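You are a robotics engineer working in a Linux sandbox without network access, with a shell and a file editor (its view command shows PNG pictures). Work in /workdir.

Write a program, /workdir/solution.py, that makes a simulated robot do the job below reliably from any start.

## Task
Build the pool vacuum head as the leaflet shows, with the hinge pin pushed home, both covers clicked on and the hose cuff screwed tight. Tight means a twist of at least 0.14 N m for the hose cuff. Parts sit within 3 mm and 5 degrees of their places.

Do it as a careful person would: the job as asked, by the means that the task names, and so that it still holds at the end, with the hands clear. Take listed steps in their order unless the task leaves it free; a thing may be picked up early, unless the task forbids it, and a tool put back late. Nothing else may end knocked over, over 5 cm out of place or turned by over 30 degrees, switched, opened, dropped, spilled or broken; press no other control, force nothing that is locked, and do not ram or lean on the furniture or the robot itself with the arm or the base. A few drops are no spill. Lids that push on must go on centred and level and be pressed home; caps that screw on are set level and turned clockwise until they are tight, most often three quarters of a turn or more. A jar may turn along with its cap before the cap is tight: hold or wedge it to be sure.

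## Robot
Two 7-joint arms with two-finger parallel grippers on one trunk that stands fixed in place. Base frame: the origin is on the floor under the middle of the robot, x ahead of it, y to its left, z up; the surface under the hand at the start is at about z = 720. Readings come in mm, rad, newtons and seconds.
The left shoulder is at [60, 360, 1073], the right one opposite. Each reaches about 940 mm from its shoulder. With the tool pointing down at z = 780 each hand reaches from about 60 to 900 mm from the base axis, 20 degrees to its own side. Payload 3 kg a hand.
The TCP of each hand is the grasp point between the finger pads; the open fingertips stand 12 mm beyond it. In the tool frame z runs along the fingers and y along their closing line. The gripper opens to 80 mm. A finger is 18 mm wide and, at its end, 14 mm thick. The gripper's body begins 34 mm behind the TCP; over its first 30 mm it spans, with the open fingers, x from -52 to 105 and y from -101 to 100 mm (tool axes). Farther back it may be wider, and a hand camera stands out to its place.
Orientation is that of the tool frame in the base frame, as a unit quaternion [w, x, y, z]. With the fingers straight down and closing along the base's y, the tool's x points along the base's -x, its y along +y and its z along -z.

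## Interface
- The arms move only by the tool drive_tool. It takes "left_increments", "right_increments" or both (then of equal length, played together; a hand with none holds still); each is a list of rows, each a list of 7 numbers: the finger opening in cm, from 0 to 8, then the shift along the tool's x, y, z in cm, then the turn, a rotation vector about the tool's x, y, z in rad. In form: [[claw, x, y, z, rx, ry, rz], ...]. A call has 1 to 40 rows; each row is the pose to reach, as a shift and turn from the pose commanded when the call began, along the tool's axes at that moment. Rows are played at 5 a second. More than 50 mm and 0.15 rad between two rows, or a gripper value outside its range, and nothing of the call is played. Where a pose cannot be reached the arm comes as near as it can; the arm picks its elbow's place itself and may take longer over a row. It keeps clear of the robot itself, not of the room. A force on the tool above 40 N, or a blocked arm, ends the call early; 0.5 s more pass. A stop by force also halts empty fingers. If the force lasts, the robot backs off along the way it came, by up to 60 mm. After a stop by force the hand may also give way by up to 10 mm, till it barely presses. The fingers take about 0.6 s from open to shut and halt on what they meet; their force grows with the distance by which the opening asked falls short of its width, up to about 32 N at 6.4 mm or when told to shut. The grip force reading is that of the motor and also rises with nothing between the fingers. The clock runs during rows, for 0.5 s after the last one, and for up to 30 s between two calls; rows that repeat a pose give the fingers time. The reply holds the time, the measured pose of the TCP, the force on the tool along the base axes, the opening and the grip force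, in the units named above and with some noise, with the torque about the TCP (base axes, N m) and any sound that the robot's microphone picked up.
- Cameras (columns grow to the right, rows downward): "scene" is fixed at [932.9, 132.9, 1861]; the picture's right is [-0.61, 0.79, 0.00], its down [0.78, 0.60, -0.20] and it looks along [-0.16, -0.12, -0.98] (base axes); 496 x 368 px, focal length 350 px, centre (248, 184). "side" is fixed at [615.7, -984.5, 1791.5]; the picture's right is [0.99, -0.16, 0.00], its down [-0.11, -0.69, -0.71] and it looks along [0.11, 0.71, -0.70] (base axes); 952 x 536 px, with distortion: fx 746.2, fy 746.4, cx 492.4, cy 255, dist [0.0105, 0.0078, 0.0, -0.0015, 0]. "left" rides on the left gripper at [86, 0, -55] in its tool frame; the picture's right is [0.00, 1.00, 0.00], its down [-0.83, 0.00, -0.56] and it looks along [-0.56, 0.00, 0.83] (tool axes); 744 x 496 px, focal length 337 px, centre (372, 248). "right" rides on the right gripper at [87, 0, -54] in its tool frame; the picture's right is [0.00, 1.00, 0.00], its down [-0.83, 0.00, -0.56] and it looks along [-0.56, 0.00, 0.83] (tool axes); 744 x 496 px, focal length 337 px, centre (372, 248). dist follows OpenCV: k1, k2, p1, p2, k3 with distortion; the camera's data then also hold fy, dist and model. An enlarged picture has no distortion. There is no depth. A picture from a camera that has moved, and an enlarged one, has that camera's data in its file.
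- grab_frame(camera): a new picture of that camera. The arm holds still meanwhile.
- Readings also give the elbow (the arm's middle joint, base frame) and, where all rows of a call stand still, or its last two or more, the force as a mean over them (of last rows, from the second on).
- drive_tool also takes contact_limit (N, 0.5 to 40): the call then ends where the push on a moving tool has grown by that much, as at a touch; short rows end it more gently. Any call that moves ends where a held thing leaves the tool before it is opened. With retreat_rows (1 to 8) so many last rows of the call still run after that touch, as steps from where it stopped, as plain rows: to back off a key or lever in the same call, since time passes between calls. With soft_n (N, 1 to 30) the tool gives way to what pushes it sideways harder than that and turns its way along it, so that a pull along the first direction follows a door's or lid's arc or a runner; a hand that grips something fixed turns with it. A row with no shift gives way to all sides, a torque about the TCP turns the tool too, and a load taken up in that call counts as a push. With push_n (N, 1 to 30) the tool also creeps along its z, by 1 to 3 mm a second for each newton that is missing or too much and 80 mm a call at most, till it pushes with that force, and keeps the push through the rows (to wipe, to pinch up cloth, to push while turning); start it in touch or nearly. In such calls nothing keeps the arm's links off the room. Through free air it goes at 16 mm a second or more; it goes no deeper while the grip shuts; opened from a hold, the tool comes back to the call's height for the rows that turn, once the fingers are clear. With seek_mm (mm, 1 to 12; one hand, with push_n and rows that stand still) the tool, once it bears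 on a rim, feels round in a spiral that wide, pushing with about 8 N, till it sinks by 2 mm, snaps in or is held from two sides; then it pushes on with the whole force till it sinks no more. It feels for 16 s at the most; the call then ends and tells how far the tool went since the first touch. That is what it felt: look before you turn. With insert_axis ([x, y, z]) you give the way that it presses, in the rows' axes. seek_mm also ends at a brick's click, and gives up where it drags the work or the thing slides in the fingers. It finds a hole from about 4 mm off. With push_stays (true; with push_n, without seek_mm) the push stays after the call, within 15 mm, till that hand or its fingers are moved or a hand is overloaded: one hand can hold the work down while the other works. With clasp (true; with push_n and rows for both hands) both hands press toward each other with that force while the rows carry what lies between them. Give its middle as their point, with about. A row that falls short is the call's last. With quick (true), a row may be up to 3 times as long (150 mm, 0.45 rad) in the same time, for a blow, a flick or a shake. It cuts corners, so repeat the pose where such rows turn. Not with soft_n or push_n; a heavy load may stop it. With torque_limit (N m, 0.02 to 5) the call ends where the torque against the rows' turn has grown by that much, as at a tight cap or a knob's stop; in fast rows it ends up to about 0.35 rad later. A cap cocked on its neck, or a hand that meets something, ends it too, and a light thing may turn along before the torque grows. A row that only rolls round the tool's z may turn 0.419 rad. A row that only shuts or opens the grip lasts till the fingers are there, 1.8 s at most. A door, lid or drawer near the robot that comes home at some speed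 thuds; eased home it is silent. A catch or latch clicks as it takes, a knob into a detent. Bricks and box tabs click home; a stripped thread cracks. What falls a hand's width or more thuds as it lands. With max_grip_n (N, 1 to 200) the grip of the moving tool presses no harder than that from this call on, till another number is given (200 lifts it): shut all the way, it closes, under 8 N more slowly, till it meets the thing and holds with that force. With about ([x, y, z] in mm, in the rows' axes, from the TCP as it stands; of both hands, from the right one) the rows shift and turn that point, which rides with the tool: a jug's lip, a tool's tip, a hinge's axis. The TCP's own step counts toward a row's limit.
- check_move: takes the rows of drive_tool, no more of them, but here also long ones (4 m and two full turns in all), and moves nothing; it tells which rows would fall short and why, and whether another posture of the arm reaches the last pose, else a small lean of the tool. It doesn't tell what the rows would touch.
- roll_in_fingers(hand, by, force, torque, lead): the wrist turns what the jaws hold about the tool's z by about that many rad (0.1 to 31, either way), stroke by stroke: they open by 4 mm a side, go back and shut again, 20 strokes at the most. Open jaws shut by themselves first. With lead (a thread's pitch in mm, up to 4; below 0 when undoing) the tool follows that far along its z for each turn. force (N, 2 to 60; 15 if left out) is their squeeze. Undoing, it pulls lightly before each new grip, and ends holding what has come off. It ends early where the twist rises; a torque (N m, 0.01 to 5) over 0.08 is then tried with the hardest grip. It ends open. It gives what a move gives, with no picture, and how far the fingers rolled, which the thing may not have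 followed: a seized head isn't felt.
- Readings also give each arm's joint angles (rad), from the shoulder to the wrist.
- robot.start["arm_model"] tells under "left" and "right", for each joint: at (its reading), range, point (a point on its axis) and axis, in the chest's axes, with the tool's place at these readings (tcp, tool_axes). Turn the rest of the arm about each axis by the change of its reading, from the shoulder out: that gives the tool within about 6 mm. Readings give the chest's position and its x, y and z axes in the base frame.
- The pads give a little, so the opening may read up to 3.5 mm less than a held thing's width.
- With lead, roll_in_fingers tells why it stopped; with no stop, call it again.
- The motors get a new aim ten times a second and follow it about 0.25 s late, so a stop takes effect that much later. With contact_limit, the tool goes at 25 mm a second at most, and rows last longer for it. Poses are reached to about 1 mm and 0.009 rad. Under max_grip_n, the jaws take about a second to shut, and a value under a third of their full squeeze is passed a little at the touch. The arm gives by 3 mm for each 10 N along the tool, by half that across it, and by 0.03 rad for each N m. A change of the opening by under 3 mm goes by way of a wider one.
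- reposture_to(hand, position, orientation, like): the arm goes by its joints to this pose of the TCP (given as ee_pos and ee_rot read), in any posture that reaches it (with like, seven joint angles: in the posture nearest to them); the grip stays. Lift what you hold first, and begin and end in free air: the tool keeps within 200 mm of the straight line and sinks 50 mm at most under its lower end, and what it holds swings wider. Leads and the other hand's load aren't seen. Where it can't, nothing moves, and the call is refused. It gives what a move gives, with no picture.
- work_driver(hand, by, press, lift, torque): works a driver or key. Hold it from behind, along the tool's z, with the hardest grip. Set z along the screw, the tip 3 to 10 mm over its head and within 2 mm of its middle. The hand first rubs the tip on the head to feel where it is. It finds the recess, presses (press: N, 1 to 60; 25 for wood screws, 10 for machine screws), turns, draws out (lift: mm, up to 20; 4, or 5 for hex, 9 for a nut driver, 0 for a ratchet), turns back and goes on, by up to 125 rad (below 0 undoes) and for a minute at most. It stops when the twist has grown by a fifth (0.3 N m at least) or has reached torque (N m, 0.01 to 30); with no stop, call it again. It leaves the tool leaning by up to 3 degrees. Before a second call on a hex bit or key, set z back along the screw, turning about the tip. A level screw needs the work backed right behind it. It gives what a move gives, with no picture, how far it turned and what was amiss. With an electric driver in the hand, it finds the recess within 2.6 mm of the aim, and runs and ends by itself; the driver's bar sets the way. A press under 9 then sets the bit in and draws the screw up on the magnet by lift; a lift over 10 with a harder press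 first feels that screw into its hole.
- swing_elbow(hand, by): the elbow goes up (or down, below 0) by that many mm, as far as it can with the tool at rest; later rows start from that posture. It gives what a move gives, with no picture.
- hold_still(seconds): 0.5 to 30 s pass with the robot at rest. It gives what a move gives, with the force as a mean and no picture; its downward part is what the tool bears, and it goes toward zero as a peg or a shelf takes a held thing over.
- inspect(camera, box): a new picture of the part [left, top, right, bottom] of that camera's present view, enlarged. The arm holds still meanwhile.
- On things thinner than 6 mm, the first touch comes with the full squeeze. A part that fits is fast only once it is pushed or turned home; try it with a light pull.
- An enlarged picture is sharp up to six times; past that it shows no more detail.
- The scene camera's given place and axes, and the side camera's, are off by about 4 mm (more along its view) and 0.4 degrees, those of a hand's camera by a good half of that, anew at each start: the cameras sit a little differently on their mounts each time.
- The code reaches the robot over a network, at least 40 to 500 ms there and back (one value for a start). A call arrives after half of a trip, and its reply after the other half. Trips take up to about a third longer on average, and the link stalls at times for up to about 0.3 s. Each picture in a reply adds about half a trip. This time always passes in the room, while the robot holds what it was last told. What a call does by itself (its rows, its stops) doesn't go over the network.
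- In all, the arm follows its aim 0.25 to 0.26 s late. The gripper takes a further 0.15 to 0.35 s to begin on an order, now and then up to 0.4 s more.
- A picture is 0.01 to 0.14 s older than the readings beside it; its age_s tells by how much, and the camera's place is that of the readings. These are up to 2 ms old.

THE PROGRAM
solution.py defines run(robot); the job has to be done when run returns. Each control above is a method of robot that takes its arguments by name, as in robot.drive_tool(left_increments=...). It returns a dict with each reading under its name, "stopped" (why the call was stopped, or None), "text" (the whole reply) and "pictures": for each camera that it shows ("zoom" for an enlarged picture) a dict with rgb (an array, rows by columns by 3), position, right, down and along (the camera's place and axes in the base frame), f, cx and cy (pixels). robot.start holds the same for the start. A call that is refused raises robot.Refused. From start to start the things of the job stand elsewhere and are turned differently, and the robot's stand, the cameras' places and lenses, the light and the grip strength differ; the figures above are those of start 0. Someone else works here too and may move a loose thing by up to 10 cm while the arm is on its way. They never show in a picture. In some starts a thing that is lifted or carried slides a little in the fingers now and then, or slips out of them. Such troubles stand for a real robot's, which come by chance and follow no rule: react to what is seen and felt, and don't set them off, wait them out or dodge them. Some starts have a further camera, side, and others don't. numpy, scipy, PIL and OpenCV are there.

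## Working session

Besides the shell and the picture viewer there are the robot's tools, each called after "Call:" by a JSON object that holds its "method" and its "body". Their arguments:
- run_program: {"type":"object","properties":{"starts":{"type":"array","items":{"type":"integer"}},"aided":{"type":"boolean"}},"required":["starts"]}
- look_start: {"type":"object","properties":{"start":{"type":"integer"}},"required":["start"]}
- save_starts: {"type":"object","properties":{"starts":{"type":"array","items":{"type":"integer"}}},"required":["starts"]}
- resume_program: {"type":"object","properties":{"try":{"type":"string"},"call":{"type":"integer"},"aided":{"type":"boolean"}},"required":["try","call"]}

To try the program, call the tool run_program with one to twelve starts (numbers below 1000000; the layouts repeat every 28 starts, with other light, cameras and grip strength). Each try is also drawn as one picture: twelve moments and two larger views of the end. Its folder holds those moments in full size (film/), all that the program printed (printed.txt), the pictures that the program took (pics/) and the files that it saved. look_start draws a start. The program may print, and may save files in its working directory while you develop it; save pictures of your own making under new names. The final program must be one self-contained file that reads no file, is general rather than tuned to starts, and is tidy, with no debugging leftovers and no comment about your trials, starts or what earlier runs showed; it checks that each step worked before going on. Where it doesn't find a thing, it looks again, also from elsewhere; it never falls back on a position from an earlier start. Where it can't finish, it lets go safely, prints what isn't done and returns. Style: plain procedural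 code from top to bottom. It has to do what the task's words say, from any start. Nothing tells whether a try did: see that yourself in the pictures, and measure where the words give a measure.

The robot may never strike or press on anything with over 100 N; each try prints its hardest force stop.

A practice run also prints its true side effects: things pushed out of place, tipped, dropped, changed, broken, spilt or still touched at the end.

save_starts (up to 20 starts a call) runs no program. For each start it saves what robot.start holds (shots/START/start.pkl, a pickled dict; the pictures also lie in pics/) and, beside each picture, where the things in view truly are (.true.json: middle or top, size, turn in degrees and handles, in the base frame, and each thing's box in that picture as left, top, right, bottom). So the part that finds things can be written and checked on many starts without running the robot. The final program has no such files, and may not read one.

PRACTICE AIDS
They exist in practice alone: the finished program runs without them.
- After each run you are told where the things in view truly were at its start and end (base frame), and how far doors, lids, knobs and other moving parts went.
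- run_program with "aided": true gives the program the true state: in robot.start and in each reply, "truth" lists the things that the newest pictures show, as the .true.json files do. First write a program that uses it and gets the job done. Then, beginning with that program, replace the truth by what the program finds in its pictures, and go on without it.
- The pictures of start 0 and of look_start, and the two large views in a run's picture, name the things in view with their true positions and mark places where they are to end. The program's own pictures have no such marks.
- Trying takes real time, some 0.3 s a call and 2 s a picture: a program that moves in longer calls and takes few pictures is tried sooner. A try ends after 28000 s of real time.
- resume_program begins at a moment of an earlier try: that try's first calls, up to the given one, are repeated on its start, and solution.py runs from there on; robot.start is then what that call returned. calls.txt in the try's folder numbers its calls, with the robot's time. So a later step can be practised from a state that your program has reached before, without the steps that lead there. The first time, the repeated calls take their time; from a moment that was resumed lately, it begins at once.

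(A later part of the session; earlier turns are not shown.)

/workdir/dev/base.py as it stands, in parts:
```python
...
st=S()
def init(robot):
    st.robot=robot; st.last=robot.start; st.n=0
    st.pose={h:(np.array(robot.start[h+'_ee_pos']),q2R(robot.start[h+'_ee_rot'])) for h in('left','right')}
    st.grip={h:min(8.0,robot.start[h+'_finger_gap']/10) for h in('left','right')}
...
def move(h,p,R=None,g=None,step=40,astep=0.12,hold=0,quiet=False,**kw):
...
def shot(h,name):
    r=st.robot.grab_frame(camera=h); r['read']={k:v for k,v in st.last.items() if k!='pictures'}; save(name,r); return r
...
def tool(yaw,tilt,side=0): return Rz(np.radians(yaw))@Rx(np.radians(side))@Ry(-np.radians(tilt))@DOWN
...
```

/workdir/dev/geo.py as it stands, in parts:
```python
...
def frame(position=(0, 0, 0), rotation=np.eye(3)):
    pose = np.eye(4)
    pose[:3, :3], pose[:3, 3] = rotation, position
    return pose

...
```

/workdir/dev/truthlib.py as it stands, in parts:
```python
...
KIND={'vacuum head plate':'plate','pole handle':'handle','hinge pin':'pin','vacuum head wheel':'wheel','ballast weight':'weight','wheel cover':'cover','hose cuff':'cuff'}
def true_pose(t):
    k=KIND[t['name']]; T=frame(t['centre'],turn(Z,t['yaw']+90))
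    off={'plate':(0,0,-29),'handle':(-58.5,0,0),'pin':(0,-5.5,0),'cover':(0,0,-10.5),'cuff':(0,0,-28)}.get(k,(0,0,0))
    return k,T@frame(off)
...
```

```bash
cd /workdir; cat dev/geo.py; cat dev/cad.py
```

```text
import cv2
import numpy as np
from scipy.spatial import ConvexHull
from scipy.spatial.transform import Rotation

X, Y, Z = np.eye(3)

def turn(axis, degrees):
    return Rotation.from_rotvec(np.asarray(axis, float) * np.radians(degrees)).as_matrix()

def frame(position=(0, 0, 0), rotation=np.eye(3)):
    pose = np.eye(4)
    pose[:3, :3], pose[:3, 3] = rotation, position
    return pose

def carry(pose, points):
    return np.asarray(points, float) @ pose[:3, :3].T + pose[:3, 3]

def inverse(pose):
    return frame(-pose[:3, :3].T @ pose[:3, 3], pose[:3, :3].T)

def unit(v):
    return v / (np.linalg.norm(v, axis=-1, keepdims=True) + 1e-12)

def nudge(step):
    return frame(step[:3], turn(step[3:6], 1))

def new_shape(spacing):
    return {'spacing': spacing, 'points': [], 'tangents': [], 'cones': [], 'hulls': []}

def add_line(shape, a, b):
    a, b = np.asarray(a, float), np.asarray(b, float)
    count = max(1, round(np.linalg.norm(b - a) / shape['spacing'] - 0.13))
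    shape['points'] += list(a + np.outer((np.arange(count) + 0.5) / count, b - a))
    shape['tangents'] += [unit(b - a)] * count

def add_loop(shape, corners):
    for a, b in zip(corners, np.roll(corners, 1, 0)):
        add_line(shape, a, b)

def spokes(axis, count):
    a = unit(np.cross(axis, Z if abs(axis[2]) < 0.9 else X))
    angles = np.arange(count) * 2 * np.pi / count
    return np.outer(np.cos(angles), a) + np.outer(np.sin(angles), np.cross(axis, a))

def add_ring(shape, centre, axis, radius):
    out = spokes(axis, max(8, round(2 * np.pi * radius / shape['spacing'])))
    shape['points'] += list(np.asarray(centre) + radius * out)
    shape['tangents'] += list(np.cross(axis, out))

def add_prism(shape, corners, lift, edges=True):
    corners = np.asarray(corners, float)
    shape['hulls'].append(np.vstack([corners, corners + lift]))
    if edges:
        add_loop(shape, corners)
        add_loop(shape, corners + lift)
        for corner in corners:
            add_line(shape, corner, corner + lift)

def rectangle(x0, x1, y0, y1, z):
    return np.array([[x0, y0, z], [x1, y0, z], [x1, y1, z], [x0, y1, z]], float)

def add_box(shape, x0, x1, y0, y1, z0, z1, edges=True):
    add_prism(shape, rectangle(x0, x1, y0, y1, z0), (z1 - z0) * Z, edges)

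def add_lathe(shape, origin, axis, profile):
    centres = [np.asarray(origin) + along * axis for along, _ in profile]
    for centre, (_, radius) in zip(centres, profile):
        add_ring(shape, centre, axis, radius)
    for k in range(len(profile) - 1):
        (t0, r0), (t1, r1) = profile[k:k + 2]
        if abs(t1 - t0) > 0.5:
            out = spokes(axis, 16)
            shape['cones'].append((centres[k], centres[k + 1], r0, r1))
            shape['hulls'].append(np.vstack([centres[k] + r0 * out, centres[k + 1] + r1 * out]))

def add_sheet(shape, half_x, half_y, corner, z0, z1, windows):
    quarter = [(half_x - corner + corner * np.cos(a), half_y - corner + corner * np.sin(a))
               for a in np.linspace(0, np.pi / 2, 5)]
    half = quarter + [(-x, y) for x, y in quarter[::-1]]
    rim = half + [(-x, -y) for x, y in half]
    for z in (z0, z1):
        add_loop(shape, np.array([(x, y, z) for x, y in rim]))
        for window in windows:
            add_loop(shape, rectangle(*window, z))
    xs = sorted({x for w in windows for x in w[:2]})
    ys = [-half_y] + sorted({y for w in windows for y in w[2:]}) + [half_y]
    for k, (y0, y1) in enumerate(zip(ys, ys[1:])):
        if k % 2 == 0:
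            corners = [(x, y) for x, y in rim if y0 <= y <= y1]
            corners += [(x, y) for x in (-half_x, half_x) for y in (y0, y1) if abs(y) < half_y]
            add_prism(shape, [(x, y, z0) for x, y in corners], (z1 - z0) * Z, False)
        else:
            for x0, x1 in zip([-half_x] + xs[1::2], xs[::2] + [half_x]):
                add_box(shape, x0, x1, y0, y1, z0, z1, False)

def finish(shape):
    shape['points'] = np.reshape(shape['points'], (-1, 3))
    shape['tangents'] = np.reshape(shape['tangents'], (-1, 3))
    shape['planes'] = [np.unique(ConvexHull(hull).equations.round(4), axis=0) for hull in shape['hulls']]
    return shape

def edges_from(shape, eye):
    points, tangents = [shape['points']], [shape['tangents']]
    for a, b, r0, r1 in shape['cones']:
        length = np.linalg.norm(b - a)
        axis = (b - a) / length
        along = (eye - a) @ axis
        across = eye - a - along * axis
        cosine = (r0 + (r1 - r0) * along / length) / (np.linalg.norm(across) + 1e-9)
        if abs(cosine) < 0.98:
            count = max(1, round(length / shape['spacing'] - 0.13))
            for sign in (-1, 1):
                out = cosine * unit(across) + sign * np.sqrt(1 - cosine ** 2) * np.cross(axis, unit(across))
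                run = b - a + (r1 - r0) * out
                points.append(a + r0 * out + np.outer((np.arange(count) + 0.5) / count, run))
                tangents.append(np.tile(unit(run), (count, 1)))
    return np.vstack(points), np.vstack(tangents)

def hidden(shape, eye, points, margin):
    covered = np.zeros(len(points), bool)
    rays = points - eye
    for planes in shape['planes']:
        start = planes[:, :3] @ eye + planes[:, 3] - margin
        rate = rays @ planes[:, :3].T
        cut = -start / np.where(rate == 0, 1e-12, rate)
        enter = np.where(rate < 0, cut, 0).max(1)
        leave = np.where(rate >= 0, cut, 1).min(1)
        covered |= np.maximum(enter, 0) < np.minimum(leave, 1)
    return covered

def project(picture, points):
    depth = np.maximum(points[..., 2:], 1.0)
    return points[..., :2] / depth * picture['f'] + picture['centre']

def visible_edges(picture, shape, pose, blockers=()):
    eye = inverse(pose)[:3, 3]
    points, tangents = edges_from(shape, eye)
    seen = carry(pose, points)
    pixels = project(picture, seen)
    size = np.array(picture['colour'].shape[1::-1])
    keep = (seen[:, 2] > 20) & (pixels > 4).all(1) & (pixels < size - 5).all(1)
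    keep &= np.abs(np.sum(unit(points - eye) * tangents, 1)) < 0.95
    keep[keep] = ~hidden(shape, eye, points[keep], -0.12)
    for other, other_pose in blockers:
        back = inverse(other_pose)
        keep[keep] = ~hidden(other, back[:3, 3], carry(back, seen[keep]), 0.8)
    return points[keep], tangents[keep]

def match_edges(picture, pose, points, tangents, reach):
    pixels = project(picture, carry(pose, points))
    along = unit(project(picture, carry(pose, points + 0.1 * tangents)) - pixels)
    normals = along[:, ::-1] * (1, -1)
    pitch = max(0.5, reach / 10)
    offsets = np.arange(-np.ceil(reach / pitch) - 3, np.ceil(reach / pitch) + 4) * pitch
    profile = 0
    for slide in (-2, -1, 0, 1, 2):
        spots = (pixels + slide * along)[:, None] + offsets[:, None] * normals[:, None]
        profile = profile + cv2.remap(picture['colour'], spots.astype(np.float32), None, cv2.INTER_LINEAR,
                                      borderMode=cv2.BORDER_REPLICATE) / 5
    rise = (profile[:, 3:-1] - profile[:, 1:-3]) * 2 + profile[:, 4:] - profile[:, :-4]
    slope = np.linalg.norm(rise, axis=2) / (4 * min(2 * pitch, 2.0)) / (profile[:, 2:-2, 0].mean(1, keepdims=True) + 30)
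    offsets = offsets[2:-2]
    peak = (slope[:, 1:-1] >= slope[:, :-2]) & (slope[:, 1:-1] > slope[:, 2:])
    merit = peak * np.sqrt(np.minimum(slope[:, 1:-1], 0.25)) * np.exp(-(offsets[1:-1] / reach) ** 2)
    best, rows = merit.argmax(1) + 1, np.arange(len(points))
    left, top, right = slope[rows, best - 1], slope[rows, best], slope[rows, best + 1]
    shift = offsets[best] + pitch * np.clip(0.5 * (right - left) / np.maximum(2 * top - left - right, 1e-9), -1, 1)
    weight = np.clip((top - 0.012) / 0.06, 0, 1) * (merit.max(1) > 0)
    return pixels + shift[:, None] * normals, normals, weight
PP=dict(hx=90,hy=150,cr=12,z0=10,z1=15,su=55,sv=100,shx=23.6,shy=11.4,f0=11.6,f1=18,fb=16,fi=4.1,fk=29,ft0=6.5,ft1=12,ftop=33,seat=18.5,
 pv=31,px=31.8,py=13.8,pw=3,ptop=21,gu=60,gv=33,gr=6.5,gs=33,gr1=4,gk=41,gr2=2,gt=45,
 ou=-52,or0=21,os=28,or1=18.5,ot=42,ori=14.5,hz=47,er=11,e0=10.6,e1=18.5,e2=21.5,eh=5.5,eh2=4,eb=10,bu0=-14,bu1=10,bz=35,ru0=77,ru1=87,rv0=15,rv1=19,rt=46,rz=33.5)
def plate_shape(g):
    g=type('G',(),g); s=new_shape(3.0)
    slots=[(a*g.su,b*g.sv) for a in(-1,1) for b in(-1,1)]
    add_sheet(s,g.hx,g.hy,g.cr,g.z0,g.z1,[(x-g.shx,x+g.shx,y-g.shy,y+g.shy) for x,y in slots])
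    for x,y in slots:
        for side in(-1,1):
            for e in(-1,1):
                add_prism(s,[(x+e*a,y+side*g.f0,b) for a,b in[(g.fi,g.z1),(g.fb,g.z1),(g.ft1,g.ftop),(g.ft0,g.ftop),(g.fi,g.fk)]],side*(g.f1-g.f0)*Y)
            add_box(s,x-g.fi,x+g.fi,y+side*g.f0,y+side*g.f1,g.z1,g.seat)
    for b in(-1,1):
        for e in(-1,1):
            y=b*g.sv+e*g.pv
            for k in(-1,1):
                add_box(s,-g.px,g.px,y+k*g.py,y+k*(g.py-g.pw),g.z1,g.ptop,False)
                add_box(s,k*g.px,k*(g.px-g.pw),y-g.py,y+g.py,g.z1,g.ptop,False)
            for z in(g.z1,g.ptop):
                for w in(0,g.pw): add_loop(s,rectangle(-g.px+w,g.px-w,y-g.py+w,y+g.py-w,z))
            add_lathe(s,(e*g.gu,b*g.sv-e*g.gv,0),Z,[(g.z1,g.gr),(g.gs,g.gr),(g.gs,g.gr1),(g.gk,g.gr1),(g.gt,g.gr2)])
    add_lathe(s,(g.ou,0,0),Z,[(g.z1,g.or0),(g.os,g.or0),(g.os,g.or1),(g.ot,g.or1)]); add_ring(s,(g.ou,0,g.ot),Z,g.ori)
    add_lathe(s,(0,0,g.hz),Y,[(-g.e1,g.er),(-g.e0,g.er)]); add_lathe(s,(0,0,g.hz),Y,[(g.e0,g.er),(g.e2,g.er)])
    add_ring(s,(0,-g.e1,g.hz),Y,g.eh)
    for k in(-1,1):
        add_box(s,-g.eb,g.eb,k*g.e0,k*g.e1,g.z1,g.hz-5)
        add_box(s,g.ru0,g.ru1,k*g.rv0,k*g.rv1,g.z1,g.rt)
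    add_box(s,g.bu0,g.bu1,-g.e0,g.e0,g.z1,g.bz); add_box(s,g.ru0,g.ru1,-g.rv0,g.rv0,g.z1,g.rz)
    return finish(s)
def finger_shape(gap):
    s=new_shape(3)
    for k in(-1,1):
        add_box(s,-9.5,9.5,k*(gap/2-.5),k*(gap/2+15),-10,12,False)
        add_prism(s,[(-11,k*(gap/2+a),b) for a,b in[(6,-8),(15,-4),(28,-27),(28,-50),(12,-50)]],22*X,False)
    return finish(s)
HP=dict(er=11,ty=10.4,tz=8,c0=32,cr=9.5,c1=44,r=13.5,end=128,hole=6,gr=104)
def handle_shape(g):
    g=type('G',(),g); s=new_shape(2.0)
    add_lathe(s,(0,0,0),Y,[(-g.ty,g.er),(g.ty,g.er)])
    for k in(-1,1): add_ring(s,(0,k*g.ty,0),Y,g.hole)
    add_box(s,7,g.c0+5,-g.ty,g.ty,-g.tz,g.tz)
    add_lathe(s,(0,0,0),X,[(g.c0,g.cr),(g.c1,g.r),(g.gr,g.r),(g.end,g.r)])
    return finish(s)
NP=dict(h0=25,hr0=8,h1=23,hr=10,r=3.75,l0=30.5,l1=34,r1=2)
def pin_shape(g):
    g=type('G',(),g); s=new_shape(1.5)
    add_lathe(s,(0,0,0),Y,[(-g.h0,g.hr0),(-g.h1,g.hr),(0,g.hr),(0,g.r),(g.l0,g.r),(g.l1,g.r1)])
    return finish(s)
WP=dict(r=22,w=10,rc=20,wc=8,hub=16.5,ar=4,al=19)
def wheel_shape(g):
    g=type('G',(),g); s=new_shape(2)
    add_lathe(s,(0,0,0),Y,[(-g.al,g.ar),(-g.w,g.ar),(-g.w,g.hub),(-g.w,g.rc),(-g.wc,g.r),(g.wc,g.r),(g.w,g.rc),(g.w,g.hub),(g.w,g.ar),(g.al,g.ar)])
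    return finish(s)
BP=dict(a=28,b=10,c=8)
def weight_shape(g):
    g=type('G',(),g); s=new_shape(2); add_box(s,-g.a,g.a,-g.b,g.b,-g.c,g.c); return finish(s)
KP=dict(hx=86,hy=46,cr=12,t=4,wu=55,wx=21,wy=12,gu=60,gv=33,gr=4.5,bx=22,by=7,bz=21)
def cover_shape(g):
    g=type('G',(),g); s=new_shape(3)
    add_sheet(s,g.hx,g.hy,g.cr,0,g.t,[(k*g.wu-g.wx,k*g.wu+g.wx,-g.wy,g.wy) for k in(-1,1)])
    for k in(-1,1): add_ring(s,(k*g.gu,-k*g.gv,g.t),Z,g.gr)
    add_box(s,-g.bx,g.bx,-g.by,g.by,g.t,g.bz)
    return finish(s)
CP=dict(nr=23,nh=18,r=19,b0=44,b1=47,br=19.7,h=56,tr=19,ir=15.5)
def cuff_shape(g):
    g=type('G',(),g); s=new_shape(2)
    add_lathe(s,(0,0,0),Z,[(0,g.nr),(g.nh,g.nr),(g.nh,g.r),(g.b0,g.r),(g.b1,g.br),(g.h,g.tr)]); add_ring(s,(0,0,g.h),Z,g.ir)
    return finish(s)
```

```bash
cd /workdir; cat dev/fitlib.py; cat dev/truthlib.py; cat dev/lib.py; cat dev/t5.py; cat dev/e4.py
```

```text
exec(open('/workdir/dev/lib.py').read())
exec(open('/workdir/dev/geo.py').read())
exec(open('/workdir/dev/cad.py').read())
MIX=np.array([[.3,.5,.2],[.8,0,-.8],[-.5,1,-.5]],np.float32)
MOUNT=frame((85.7,0,-55),np.c_[Y,[-.8269,0,-.5623],[-.5623,0,.8269]])
def pic(c,h,use='cam'):
    p=dict(rgb=c['rgb'],colour=cv2.GaussianBlur(c['rgb'].astype(np.float32)@MIX.T,(0,0),.7),f=c['f'],centre=np.array([c['cx'],c['cy']])-.5,hand=h)
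    p['T']=frame(c['position'],camR(c))
    if use=='ee':
        p['T']=frame(c['read'][h+'_ee_pos'],p['T'][:3,:3]@MOUNT[:3,:3].T)@MOUNT
    p['gap']=c['read'][h+'_finger_gap']
    return p
def draw(p,pose,pts,tans,col=(255,255,0),img=None):
    img=p['rgb'].copy() if img is None else img
    a=project(p,carry(pose,pts-.6*tans)); b=project(p,carry(pose,pts+.6*tans))
    for u,v in zip(a,b): cv2.line(img,tuple((u*16).round().astype(int)),tuple((v*16).round().astype(int)),col,1,cv2.LINE_AA,4)
    return img
def geofit(pics,builder,G,free,place,x0,sig,reaches,gsig=3):
    """place(x,pic)->list of poses in camera"""
    G=dict(G); G0=dict(G); x=np.array(x0,float); sig=np.array(sig,float); x0=x.copy()
    for reach in reaches:
        sh=builder(G); alt=[builder({**G,k:G[k]+.002}) for k in free]
        Js=[];rs=[];ws=[];info=[]
        for p in pics:
            for j,pose in enumerate(place(x,p)):
                eye=inverse(pose)[:3,3]; allp,_=edges_from(sh,eye)
                bl=[(finger_shape(p['gap']),inverse(MOUNT))]+[(sh,q) for jj,q in enumerate(place(x,p)) if jj!=j]
                pts,tans=visible_edges(p,sh,pose,bl)
                if len(pts)==0: continue
                from scipy.spatial import cKDTree
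                idx=cKDTree(allp).query(pts)[1]
                tgt,nr,w=match_edges(p,pose,pts,tans,reach)
                f=lambda pose,pts: np.sum((project(p,carry(pose,pts))-tgt)*nr,1)
                r=f(pose,pts); J=[]
                for i in range(len(x)):
                    d=x.copy(); d[i]+=1e-3; J.append((f(place(d,p)[j],pts)-r)/1e-3)
                for a in alt:
                    q=edges_from(a,eye)[0]
                    J.append((f(pose,q[idx])-r)/.002 if len(q)==len(allp) else r*0)
                Js.append(np.array(J).T); rs.append(r); ws.append(w); info.append(round(float(np.median(abs(r[w>.3]))),2))
        J=np.vstack(Js); r=np.concatenate(rs); w=np.concatenate(ws)
        P=np.r_[1/sig**2,np.full(len(free),1/gsig**2)]; cur=np.r_[x-x0,[G[k]-G0[k] for k in free]]; d=np.zeros(J.shape[1])
        for it in range(8):
            e=r+J@d; W=w/(1+(e/(reach/4))**2)
            d=-np.linalg.solve(J.T@(J*W[:,None])+np.diag(P),J.T@(W*r)+P*cur)
        x+=d[:len(x)]
        for k,v in zip(free,d[len(x):]): G[k]+=v
        print(reach,info,x)
    return x,G
import json
KIND={'vacuum head plate':'plate','pole handle':'handle','hinge pin':'pin','vacuum head wheel':'wheel','ballast weight':'weight','wheel cover':'cover','hose cuff':'cuff'}
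def true_pose(t):
    k=KIND[t['name']]; T=frame(t['centre'],turn(Z,t['yaw']+90))
    off={'plate':(0,0,-29),'handle':(-58.5,0,0),'pin':(0,-5.5,0),'cover':(0,0,-10.5),'cuff':(0,0,-28)}.get(k,(0,0,0))
    return k,T@frame(off)
def start_truth(s):
    th={}
    for c in ['scene','left','right','side']:
        try: j=json.load(open(f'/workdir/shots/{s}/pics/000_{c}.true.json'))
        except: continue
        for t in j['things']:
            if t['name'] in KIND: th[(t['name'],tuple(t['centre']))]=t
    return [true_pose(t) for t in th.values()]
import pickle,numpy as np,glob,cv2
from PIL import Image
exec(open('/workdir/dev/base.py').read())
def load(p):
    d=pickle.load(open(p,'rb')); c=list(d['pictures'].values())[0]; c['read']=d.get('read'); c['truth']=d.get('truth'); return c
def mosaic(run,name,nx=3,ny=2):
    rows=[np.hstack([load(f'{run}/{name}_{i}{j}.pkl')['rgb'] for i in range(nx)]) for j in range(ny)]
    c=dict(load(f'{run}/{name}_00.pkl')); c['rgb']=np.vstack(rows); return c
def camR(c): 
    M=np.c_[c['right'],c['down'],c['along']]; U,_,V=np.linalg.svd(M); return U@V
def ray(c,px): 
    d=camR(c)@np.array([(px[0]-c['cx'])/c['f'],(px[1]-c['cy'])/c['f'],1]); return np.array(c['position']),d/np.linalg.norm(d)
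def tri(obs):
    A=np.zeros((3,3)); b=np.zeros(3)
    for c,px in obs:
        o,d=ray(c,px); M=np.eye(3)-np.outer(d,d); A+=M; b+=M@o
    return np.linalg.solve(A,b)
exec(open('dev/fitlib.py').read()); exec(open('dev/truthlib.py').read())
SHO={'left':np.array([60,360,1073.]),'right':np.array([60,-360,1073.])}
def stretch(h,T):
    v=T[:3,3]-207*T[:3,2]-SHO[h]; a=v@T[:3,2]; return np.hypot(a,np.linalg.norm(v-a*T[:3,2])-88)
for s in range(28):
    o=[]
    for k,T in start_truth(s):
        if k in('wheel','cover'):
            h='right' if k=='wheel' else 'left'
            G=lambda th: T@frame((0,0,0),turn(Y,-th)@DOWN)@frame((0,0,-17))
            v=[stretch(h,G(th)) for th in range(0,60,5)]
            ok=[i*5 for i,x in enumerate(v) if x<700]
            o.append((k[0],ok[0] if ok else f'min{min(v):.0f}@{np.argmin(v)*5}'))
    print(s,o)
def run(robot):
    init(robot)
    P=np.array(truth('plate')[0]['centre']); 
    move('right',[550,-100,950],tool(0,0),hold=3)
    look('left',[550,-100,990],330,tool(-88,50)); tiles('left','g0',2,3)
    move('right',None,tool(88,0),hold=3); tiles('left','g1',2,3)
    move('right',None,g=2.0,hold=4); tiles('left','g2',2,3)
    shot('right','f20')
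    move('right',None,g=0,hold=4); shot('right','f0')
    move('right',None,g=4.4,hold=4); shot('right','f44')
    move('left',[500,400,1000],tool(0,0))
    move('right',[P[0],P[1]+1.5,850],tool(1,0),g=6,hold=2)
    move('right',[P[0],P[1]+1.5,764],hold=2,step=20)
    print(robot.hold_still(seconds=1)['right_force'])
    move('right',None,g=0,hold=4)
    print(robot.hold_still(seconds=1)['right_force'])
    shot('right','gr')
    move('right',[P[0]-20,P[1]+1.5,764],hold=2,step=5)
    move('right',[P[0]-20,P[1]+1.5,774],hold=2,step=5)
    r=robot.hold_still(seconds=1); print(r['right_force'],r['right_wrist_torque'])
    move('right',[P[0]-80,P[1]+21.5,774],hold=2,step=10)
    move('right',[P[0]-80,P[1]+21.5,764],hold=2,step=5)
    move('right',None,g=6,hold=4)
    move('right',[P[0]-80,P[1]+21.5,900])
    shot('right','e')
```

View /workdir/start0/pics/000_scene.png

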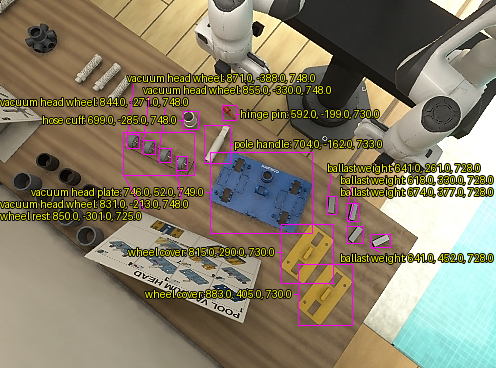

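View /workdir/dev/v0.png

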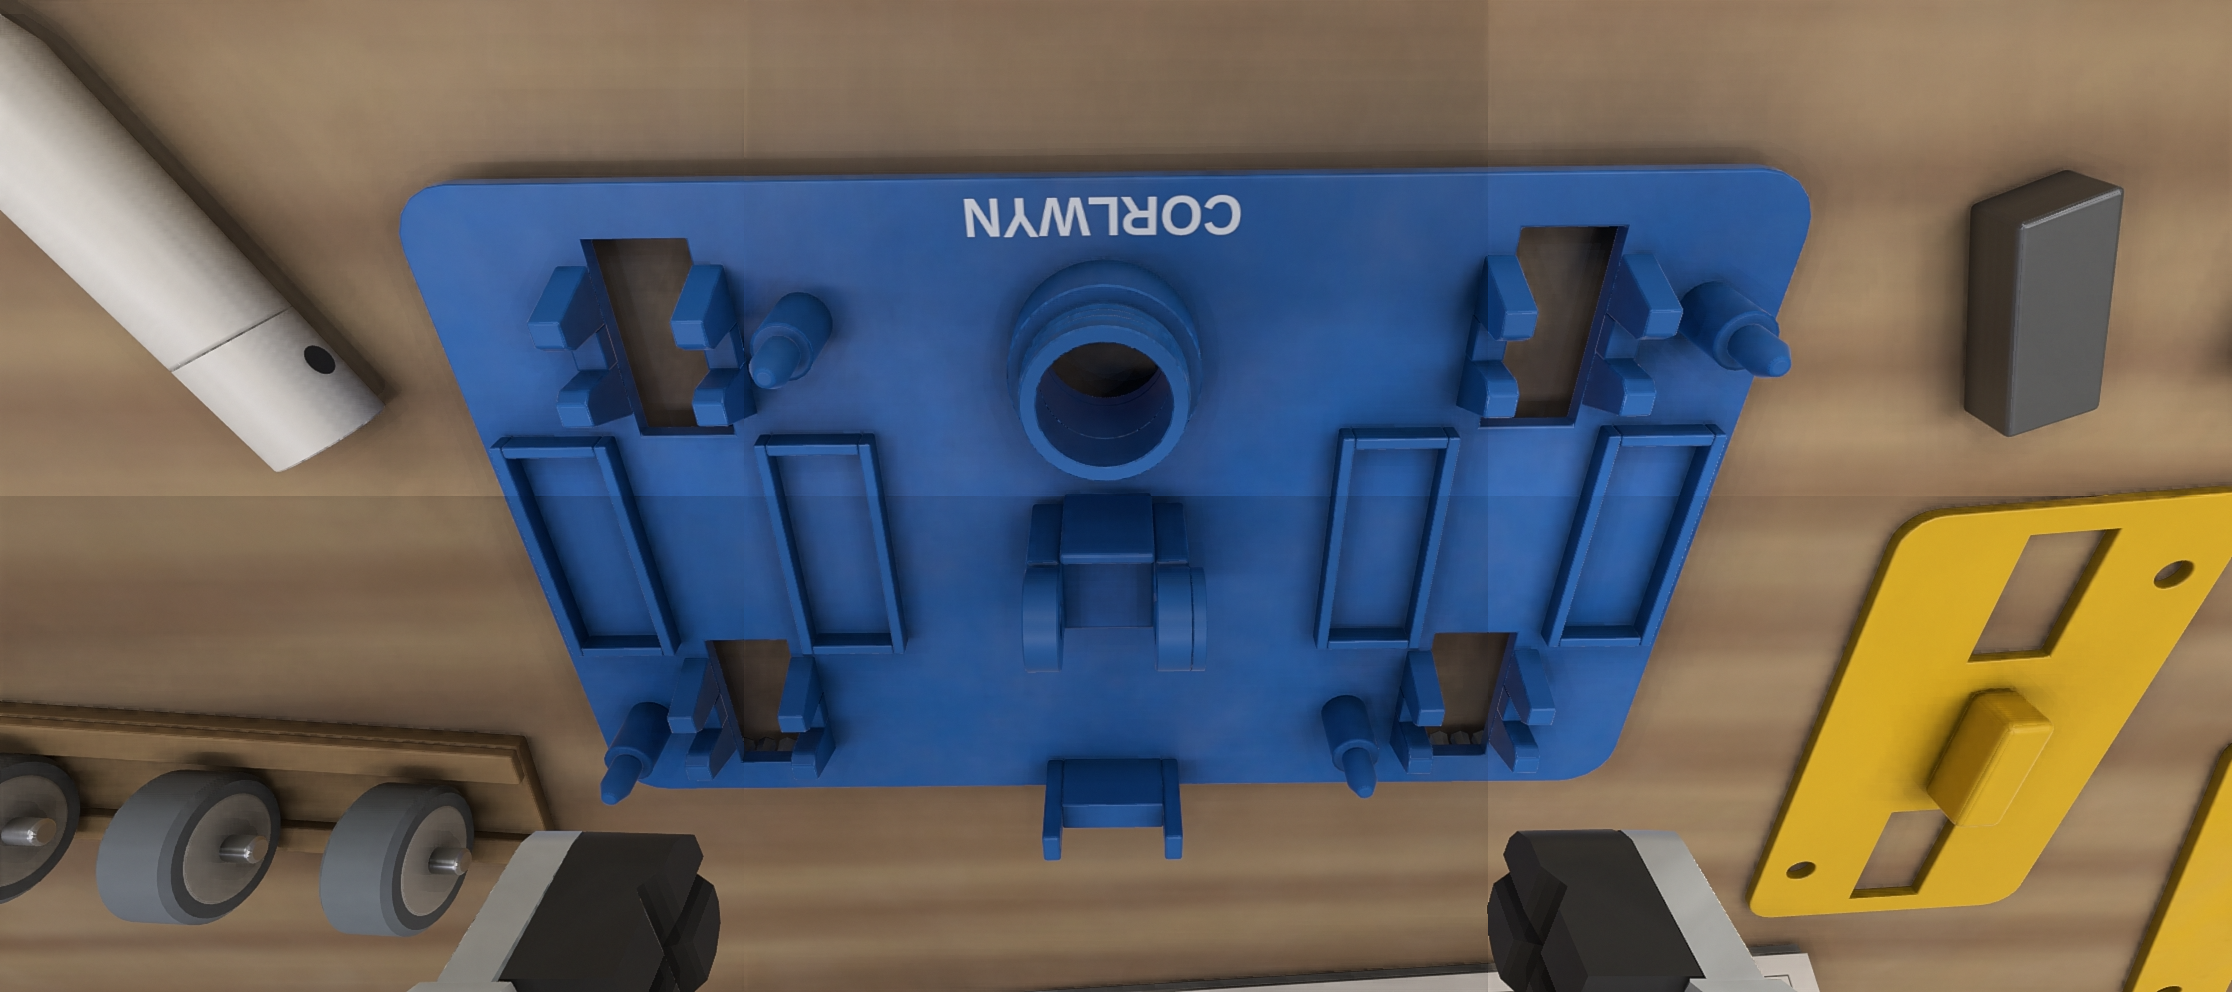

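```bash
cd /workdir; ls start0/pics shots/1 shots/1/pics runs/006_start3; cat shots/1/pics/000_scene.true.json | head -c 3000; cat runs/006_start3/printed.txt | tail -30; cat runs/006_start3/calls.txt | head -20
```

```text
runs/006_start3:
calls.txt
e.pkl
f0.pkl
f20.pkl
f44.pkl
film
film.png
g0.pkl
g0_00.pkl
g0_01.pkl
g0_02.pkl
g0_10.pkl
g0_11.pkl
g0_12.pkl
g1.pkl
g1_00.pkl
g1_01.pkl
g1_02.pkl
g1_10.pkl
g1_11.pkl
g1_12.pkl
g2.pkl
g2_00.pkl
g2_01.pkl
g2_02.pkl
g2_10.pkl
g2_11.pkl
g2_12.pkl
gr.pkl
pics
printed.txt
solution.py

shots/1:
pics
start.pkl

shots/1/pics:
000_left.json
000_left.png
000_left.true.json
000_right.json
000_right.png
000_right.true.json
000_scene.json
000_scene.png
000_scene.true.json
000_side.json
000_side.png
000_side.true.json

start0/pics:
000_left.json
000_left.png
000_right.json
000_right.png
000_scene.json
000_scene.png
000_side.json
000_side.png
{"time_s": 0.0, "things": [{"name": "vacuum head plate", "centre": [749.0, 59.0, 749.0], "size": [300.0, 180.0, 58.0], "yaw": -77.0, "tilt": 0, "foot_top_z": [720.0, 778.0], "box": [194, 130, 266, 212]}, {"name": "pole handle", "centre": [667.0, -205.0, 733.0], "size": [27.0, 139.0, 27.0], "yaw": -83.0, "tilt": 0, "foot_top_z": [720.0, 747.0], "box": [214, 96, 246, 115]}, {"name": "hinge pin", "centre": [626.0, -296.0, 730.0], "size": [59.0, 20.0, 21.0], "yaw": -73.0, "tilt": 18, "foot_top_z": [717.0, 743.0], "box": [228, 76, 237, 89]}, {"name": "vacuum head wheel", "centre": [894.0, -220.0, 748.0], "size": [38.0, 44.0, 44.0], "yaw": -107.0, "tilt": 3, "foot_top_z": [725.0, 771.0], "box": [171, 112, 182, 122]}, {"name": "ballast weight", "centre": [709.0, 498.0, 728.0], "size": [20.0, 56.0, 16.0], "yaw": -94.0, "tilt": 0, "foot_top_z": [720.0, 736.0], "box": [265, 267, 280, 276]}, {"name": "vacuum head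 wheel", "centre": [876.0, -277.0, 748.0], "size": [38.0, 44.0, 44.0], "yaw": -107.0, "tilt": 3, "foot_top_z": [725.0, 771.0], "box": [171, 98, 182, 108]}, {"name": "ballast weight", "centre": [618.0, 398.0, 728.0], "size": [20.0, 56.0, 16.0], "yaw": -113.0, "tilt": 0, "foot_top_z": [720.0, 736.0], "box": [279, 237, 293, 244]}, {"name": "vacuum head wheel", "centre": [856.0, -334.0, 748.0], "size": [38.0, 44.0, 44.0], "yaw": -107.0, "tilt": 3, "foot_top_z": [725.0, 771.0], "box": [172, 84, 183, 94]}, {"name": "ballast weight", "centre": [676.0, 321.0, 728.0], "size": [20.0, 56.0, 16.0], "yaw": -58.0, "tilt": 0, "foot_top_z": [720.0, 736.0], "box": [260, 220, 273, 233]}, {"name": "vacuum head wheel", "centre": [841.0, -392.0, 748.0], "size": [38.0, 44.0, 44.0], "yaw": -107.0, "tilt": 3, "foot_top_z": [725.0, 771.0], "box": [172, 71, 183, 80]}, {"name": "ballast weight", "centre": [679.0, 259.0, 728.0], "size": [20.0, 56.0, 16.0], "yaw": -90.0, "tilt": 0, "foot_top_z": [720.0, 736.0], "box": [254, 208, 268, 217]}, {"name": "wheel cover", "centre": [926.0, 435.0, 730.0], "size": [92.0, 172.0, 21.0], "yaw": -116.0, "tilt": 0, "foot_top_z": [720.0, 741.0], "box": [193, 258, 239, 288]}, {"name": "wheel cover", "centre": [834.0, 290.0, 730.0], "size": [92.0, 172.0, 21.0], "yaw": -90.0, "tilt": 0, "foot_top_z": [720.0, 741.0], "box": [204, 214, 250, 248]}, {"name": "hose cuff", "centre": [739.0, -290.0, 748.0], "size": [46.0, 46.0, 56.0], "yaw": -93.0, "tilt": 0, "foot_top_z": [720.0, 776.0], "box": [202, 83, 214, 98]}, {"name": "wheel rest", "centre": [866.0, -305.0, 725.0], "size": [240.0, 52.0, 10.0], "yaw": -107.0, "tilt": 0, "foot_top_z": [720.0, 730.0], "box": [172, 70, 185, 126]}]}right -> [ 550. -100.  950.] err [ 0.5 -0.6  1.1] ang 0.0 None F [0.1, 0.6, 0.0] T [0.03, 0.02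, 0.01] gap 79.8 0.0 []
left -> [ 541.9  131.  1053.6] err [ 0.16  0.95 -0.05] ang 0.0035 None F [0.0, 0.2, 0.0] T [0.0, 0.0, 0.01] gap 80.3 0.2 []
right -> [ 550. -100.  950.] err [-0.1  0.2  0. ] ang 0.003 None F [-0.8, -0.4, -0.2] T [-0.01, 0.04, -0.01] gap 79.8 0.1 []
right -> [ 550. -100.  950.] err [-0.1  0.2  0. ] ang 0.003 None F [0.7, -1.0, -0.5] T [0.03, -0.01, -0.01] gap 19.6 0.1 []
right -> [ 550. -100.  950.] err [-0.1  0.2  0. ] ang 0.003 None F [-0.6, 0.0, -0.8] T [-0.01, 0.01, -0.02] gap 0.1 22.4 []
right -> [ 550. -100.  950.] err [0.  0.2 0. ] ang 0.003 None F [0.1, 0.2, 0.0] T [-0.01, -0.02, 0.01] gap 44.0 0.1 []
left -> [ 500.  400. 1000.] err [-0.1  0.8 -0.9] ang 0.0 None F [0.4, -0.8, 0.1] T [0.01, -0.06, 0.01] gap 80.3 0.0 []
right -> [741.   27.5 850. ] err [-0.1 -0.2  0.4] ang 0.0058 None F [0.7, 0.0, -0.4] T [0.0, -0.02, -0.01] gap 60.3 0.0 []
right -> [741.   27.5 764. ] err [ 1.1 -0.3  0.2] ang 0.0025 None F [0.2, 1.2, -0.4] T [-0.01, 0.02, 0.0] gap 60.3 0.0 []
[-0.3, -0.3, 0.5]
right -> [741.   27.5 764. ] err [ 0.9 -0.1  0.3] ang 0.0025 None F [0.3, 0.7, -0.1] T [-0.04, -0.16, -0.03] gap 40.4 29.2 []
[0.7, 0.1, 0.5]
right -> [721.   27.5 764. ] err [ 0.2 -0.1  0.1] ang 0.0043 None F [-0.1, -1.7, -0.7] T [0.54, 0.09, 0.08] gap 40.4 28.7 []
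right -> [721.   27.5 774. ] err [ 0.  -0.8 -0.2] ang 0.0025 None F [-0.2, 0.2, -4.0] T [0.04, 0.0, 0.03] gap 40.4 28.9 []
[-0.3, 0.9, -3.9] [0.03, 0.02, 0.02]
right -> [661.   47.5 774. ] err [-0.1 -0.7  0.4] ang 0.0029 None F [-0.3, 0.0, -4.0] T [0.03, -0.03, 0.01] gap 40.4 29.3 []
right -> [661.   47.5 764. ] err [-0.4 -0.5  0.3] ang 0.0021 None F [0.1, -0.2, -4.3] T [0.01, -0.04, 0.02] gap 40.4 29.0 []
right -> [661.   47.5 764. ] err [-0.1 -0.4  0.3] ang 0.004 None F [-0.6, 0.9, 0.5] T [0.02, 0.01, -0.02] gap 59.4 0.0 []
right -> [661.   47.5 900. ] err [ 0.2 -0.5  0.7] ang 0.004 None F [-0.2, 0.1, -0.5] T [-0.01, -0.02, 0.04] gap 59.4 0.0 []
1 4.3 s drive_tool
2 8.9 s drive_tool
3 9.2 s grab_frame
4 9.5 s inspect
5 9.9 s inspect
6 10.3 s inspect
7 10.7 s inspect
8 11.1 s inspect
9 11.5 s inspect
10 15.6 s drive_tool
11 15.9 s grab_frame
12 16.3 s inspect
13 16.7 s inspect
14 17.1 s inspect
15 17.4 s inspect
16 17.8 s inspect
17 18.3 s inspect
18 20.8 s drive_tool
19 21.0 s grab_frame
20 21.4 s inspect
```

```bash
cd /workdir; cat > dev/e5.py <<'EOF'
def now():
    r=st.robot.grab_frame(camera='scene')
    o={}
    for t in r['truth']:
        if t['name'] in KIND: k,T=true_pose(t); o.setdefault(k,[]).append(T)
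    for t in r['truth']:
        if t['name'] in KIND: print('   ',t['name'],t['centre'],t['yaw'],t['tilt'],{k:v for k,v in t.items() if k not in('name','centre','yaw','tilt','size','box','foot_top_z')})
    return o
def go(h,T,dz=0,**kw): return move(h,T[:3,3]+[0,0,dz],T[:3,:3],**kw)
def G(T,p,yaw=0,tilt=0,side=0): return T@frame(p,tool(yaw,tilt,side))
def park(h): move(h,[450,420 if h=='left' else -420,1000],tool(0,0),quiet=True)
def run(robot):
    init(robot)
    park('left'); park('right')
    o=now(); P=o['plate'][0]
    print(robot.check_move(left_increments=[[8,-60,0,0,0,0,0]])['text'])
    print(robot.check_move(left_increments=[[8,-6,0,0,0,0,0]]))
    # handle
    H=o['handle'][0]; g=G(H,(60,0,3),0,0,8)
    go('right',g,90,g=5,hold=2); go('right',g,0,step=15,hold=2); move('right',None,g=0,hold=4); go('right',g,120,step=20); shot('right','hh')
    move('right',[550,-300,900])
    g=G(P,(0,1.5,45)); go('left',g,80,g=6,hold=2); go('left',g,0,step=15,hold=2); move('left',None,g=0,hold=4); go('left',g,8,step=5)
    P=frame((660,-10,720)); g=G(P,(0,1.5,45)); go('left',g,8,step=10,hold=2); go('left',g,0,step=5,hold=2); move('left',None,g=6,hold=3); go('left',g,120); park('left')
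    o=now(); P=o['plate'][0]
    g=G(P,(60,0,46+3),0,0,8)
    go('right',g,90,hold=2); go('right',g,30,hold=3); shot('right','h1'); go('right',g,-2,step=5,hold=2,contact_limit=4); shot('right','h2'); move('right',None,g=4,hold=3); shot('right','h3'); go('right',g,100)
    o=now()
    N=o['pin'][0]; N=frame(N[:3,3],N[:3,:3]); g=G(N,(0,-12,4),90,0,0)
    go('right',g,90,g=3.6,hold=2); shot('right','p0'); go('right',g,0,step=15,hold=2); move('right',None,g=0,hold=4); go('right',g,100,step=20); shot('right','p1')
    g=G(P,(0,-18.5-12-42,46.2+4),90); go('right',g,60); go('right',g,0,step=15,hold=3); shot('right','p2')
    for d in range(38,-3,-3):
        g=G(P,(0,-18.5-12-d,46.2+4),90); go('right',g,0,step=2,hold=3)
    shot('right','p3')
    move('right',None,g=3.2,hold=3); go('right',g,80); shot('right','p4'); park('right')
    now()
EOF
cat dev/base.py dev/geo.py dev/truthlib.py dev/e5.py > solution.py
```

```text
(no output)
```

Call:
{"method": "run_program", "body": {"starts": [3], "aided": true}}

```text
start 3: the program ran to its end; ended at 102 s after 59 calls; force stops 0; side effects: none; picture: runs/007_start3/film.png
truly, at the start (base frame, mm): vacuum head plate middle [741.0, 26.0, 749.0], turned -89.0 degrees; pole handle middle [648.0, -188.0, 733.0], turned -66.0 degrees; hinge pin middle [604.0, -304.0, 730.0], turned -64.0 degrees; vacuum head wheel middle [847.0, -189.0, 748.0], turned -96.0 degrees; ballast weight middle [619.0, 473.0, 728.0], turned -109.0 degrees; vacuum head wheel middle [841.0, -248.0, 748.0], turned -96.0 degrees; ballast weight middle [646.0, 359.0, 728.0], turned -96.0 degrees; vacuum head wheel middle [833.0, -308.0, 748.0], turned -96.0 degrees; ballast weight middle [670.0, 306.0, 728.0], turned -82.0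 degrees; vacuum head wheel middle [830.0, -368.0, 748.0], turned -96.0 degrees; ballast weight middle [682.0, 238.0, 728.0], turned -66.0 degrees; wheel cover middle [892.0, 448.0, 730.0], turned -72.0 degrees; wheel cover middle [823.0, 292.0, 730.0], turned -85.0 degrees; hose cuff middle [719.0, -334.0, 748.0], turned -66.0 degrees
truly, at the end (base frame, mm): vacuum head plate middle [660.0, -8.0, 749.0], turned -90.0 degrees; pole handle middle [718.0, -8.0, 766.0], turned -90.0 degrees; hinge pin middle [660.0, -22.0, 766.0], turned -90.0 degrees; vacuum head wheel middle [847.0, -189.0, 748.0], turned -96.0 degrees; ballast weight middle [619.0, 473.0, 728.0], turned -109.0 degrees; vacuum head wheel middle [841.0, -248.0, 748.0], turned -96.0 degrees; ballast weight middle [646.0, 359.0, 728.0], turned -96.0 degrees; vacuum head wheel middle [833.0, -308.0, 748.0], turned -96.0 degrees; ballast weight middle [670.0, 306.0, 728.0], turned -82.0 degrees; vacuum head wheel middle [830.0, -368.0, 748.0], turned -96.0 degrees; ballast weight middle [682.0, 238.0, 728.0], turned -66.0 degrees; wheel cover middle [892.0, 448.0, 730.0], turned -72.0 degrees; wheel cover middle [823.0, 292.0, 730.0], turned -85.0 degrees; hose cuff middle [719.0, -334.0, 748.0], turned -66.0 degrees; slotted lateral middle [761.0, -552.0, 734.0], turned -87.0 degrees; slotted lateral middle [751.0, -618.0, 734.0], turned -92.0 degrees
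.2] T [0.0, 0.02, -0.03] gap 19.6 28.3 []
right -> [660.  -72.5 770.2] err [-0.8 -0.5  0.3] ang 0.0063 None F [-0.6, 0.1, 0.2] T [0.0, 0.0, -0.01] gap 19.6 29.1 []
right -> [660.  -69.5 770.2] err [-0.4 -0.9  0.4] ang 0.0063 None F [-0.2, 0.4, -0.4] T [0.01, 0.0, 0.01] gap 19.6 28.7 []
right -> [660.  -66.5 770.2] err [-0.5 -1.2  0.2] ang 0.0063 None F [-0.6, 0.2, 0.0] T [0.0, 0.0, -0.02] gap 19.6 28.9 []
right -> [660.  -63.5 770.2] err [-1.  -1.4  0.3] ang 0.004 None F [0.0, 0.5, -0.5] T [-0.04, 0.01, 0.05] gap 19.6 28.9 []
right -> [660.  -60.5 770.2] err [-1.  -1.   0.2] ang 0.004 None F [0.4, 1.4, -0.1] T [-0.02, -0.02, -0.02] gap 19.6 29.0 []
right -> [660.  -57.5 770.2] err [-0.8 -1.5  0.2] ang 0.0063 None F [-0.1, 0.3, 0.0] T [-0.03, -0.02, 0.03] gap 19.6 29.3 []
right -> [660.  -54.5 770.2] err [-0.4 -0.6  0.1] ang 0.0063 None F [-1.0, 0.3, 1.1] T [0.0, 0.02, 0.02] gap 19.6 29.6 []
right -> [660.  -51.5 770.2] err [-0.6 -1.5  0. ] ang 0.0063 None F [0.1, -0.2, -1.2] T [0.01, -0.03, 0.0] gap 19.6 29.2 []
right -> [660.  -48.5 770.2] err [-0.1 -0.5  0. ] ang 0.0063 None F [-1.0, 0.2, 0.7] T [0.0, -0.03, 0.01] gap 19.6 28.4 []
right -> [660.  -45.5 770.2] err [-0.4 -1.4 -0.2] ang 0.0063 None F [0.1, 1.1, -0.3] T [0.02, 0.0, -0.01] gap 19.6 28.5 []
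right -> [660.  -42.5 770.2] err [-0.4 -1.5 -0.3] ang 0.0063 None F [-0.1, -0.1, -0.8] T [-0.03, -0.01, -0.03] gap 19.6 28.5 []
right -> [660.  -39.5 770.2] err [ 0.1 -1.3 -0.1] ang 0.004 None F [0.5, 0.1, -0.8] T [-0.01, -0.02, 0.01] gap 19.6 29.0 []
right -> [660.  -39.5 770.2] err [-0.4 -1.  -0.2] ang 0.004 None F [-0.3, 0.2, 0.4] T [0.02, 0.05, -0.02] gap 31.5 0.1 []
right -> [660.  -39.5 850.2] err [-0.1 -0.9  0.3] ang 0.004 None F [0.0, -1.5, -0.8] T [-0.02, 0.0, -0.03] gap 31.5 0.1 []
    vacuum head plate [660.0, -8.0, 749.0] -90.0 0 {}
    pole handle [718.0, -8.0, 766.0] -90.0 0 {}
    hinge pin [660.0, -22.0, 766.0] -90.0 23 {}
    vacuum head wheel [847.0, -189.0, 748.0] -96.0 3 {}
    ballast weight [619.0, 473.0, 728.0] -109.0 0 {}
    vacuum head wheel [841.0, -248.0, 748.0] -96.0 3 {}
    ballast weight [646.0, 359.0, 728.0] -96.0 0 {}
    vacuum head wheel [833.0, -308.0, 748.0] -96.0 3 {}
    ballast weight [670.0, 306.0, 728.0] -82.0 0 {}
    vacuum head wheel [830.0, -368.0, 748.0] -96.0 3 {}
    ballast weight [682.0, 238.0, 728.0] -66.0 0 {}
    wheel cover [892.0, 448.0, 730.0] -72.0 0 {}
    wheel cover [823.0, 292.0, 730.0] -85.0 0 {}
    hose cuff [719.0, -334.0, 748.0] -66.0 0 {}
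```

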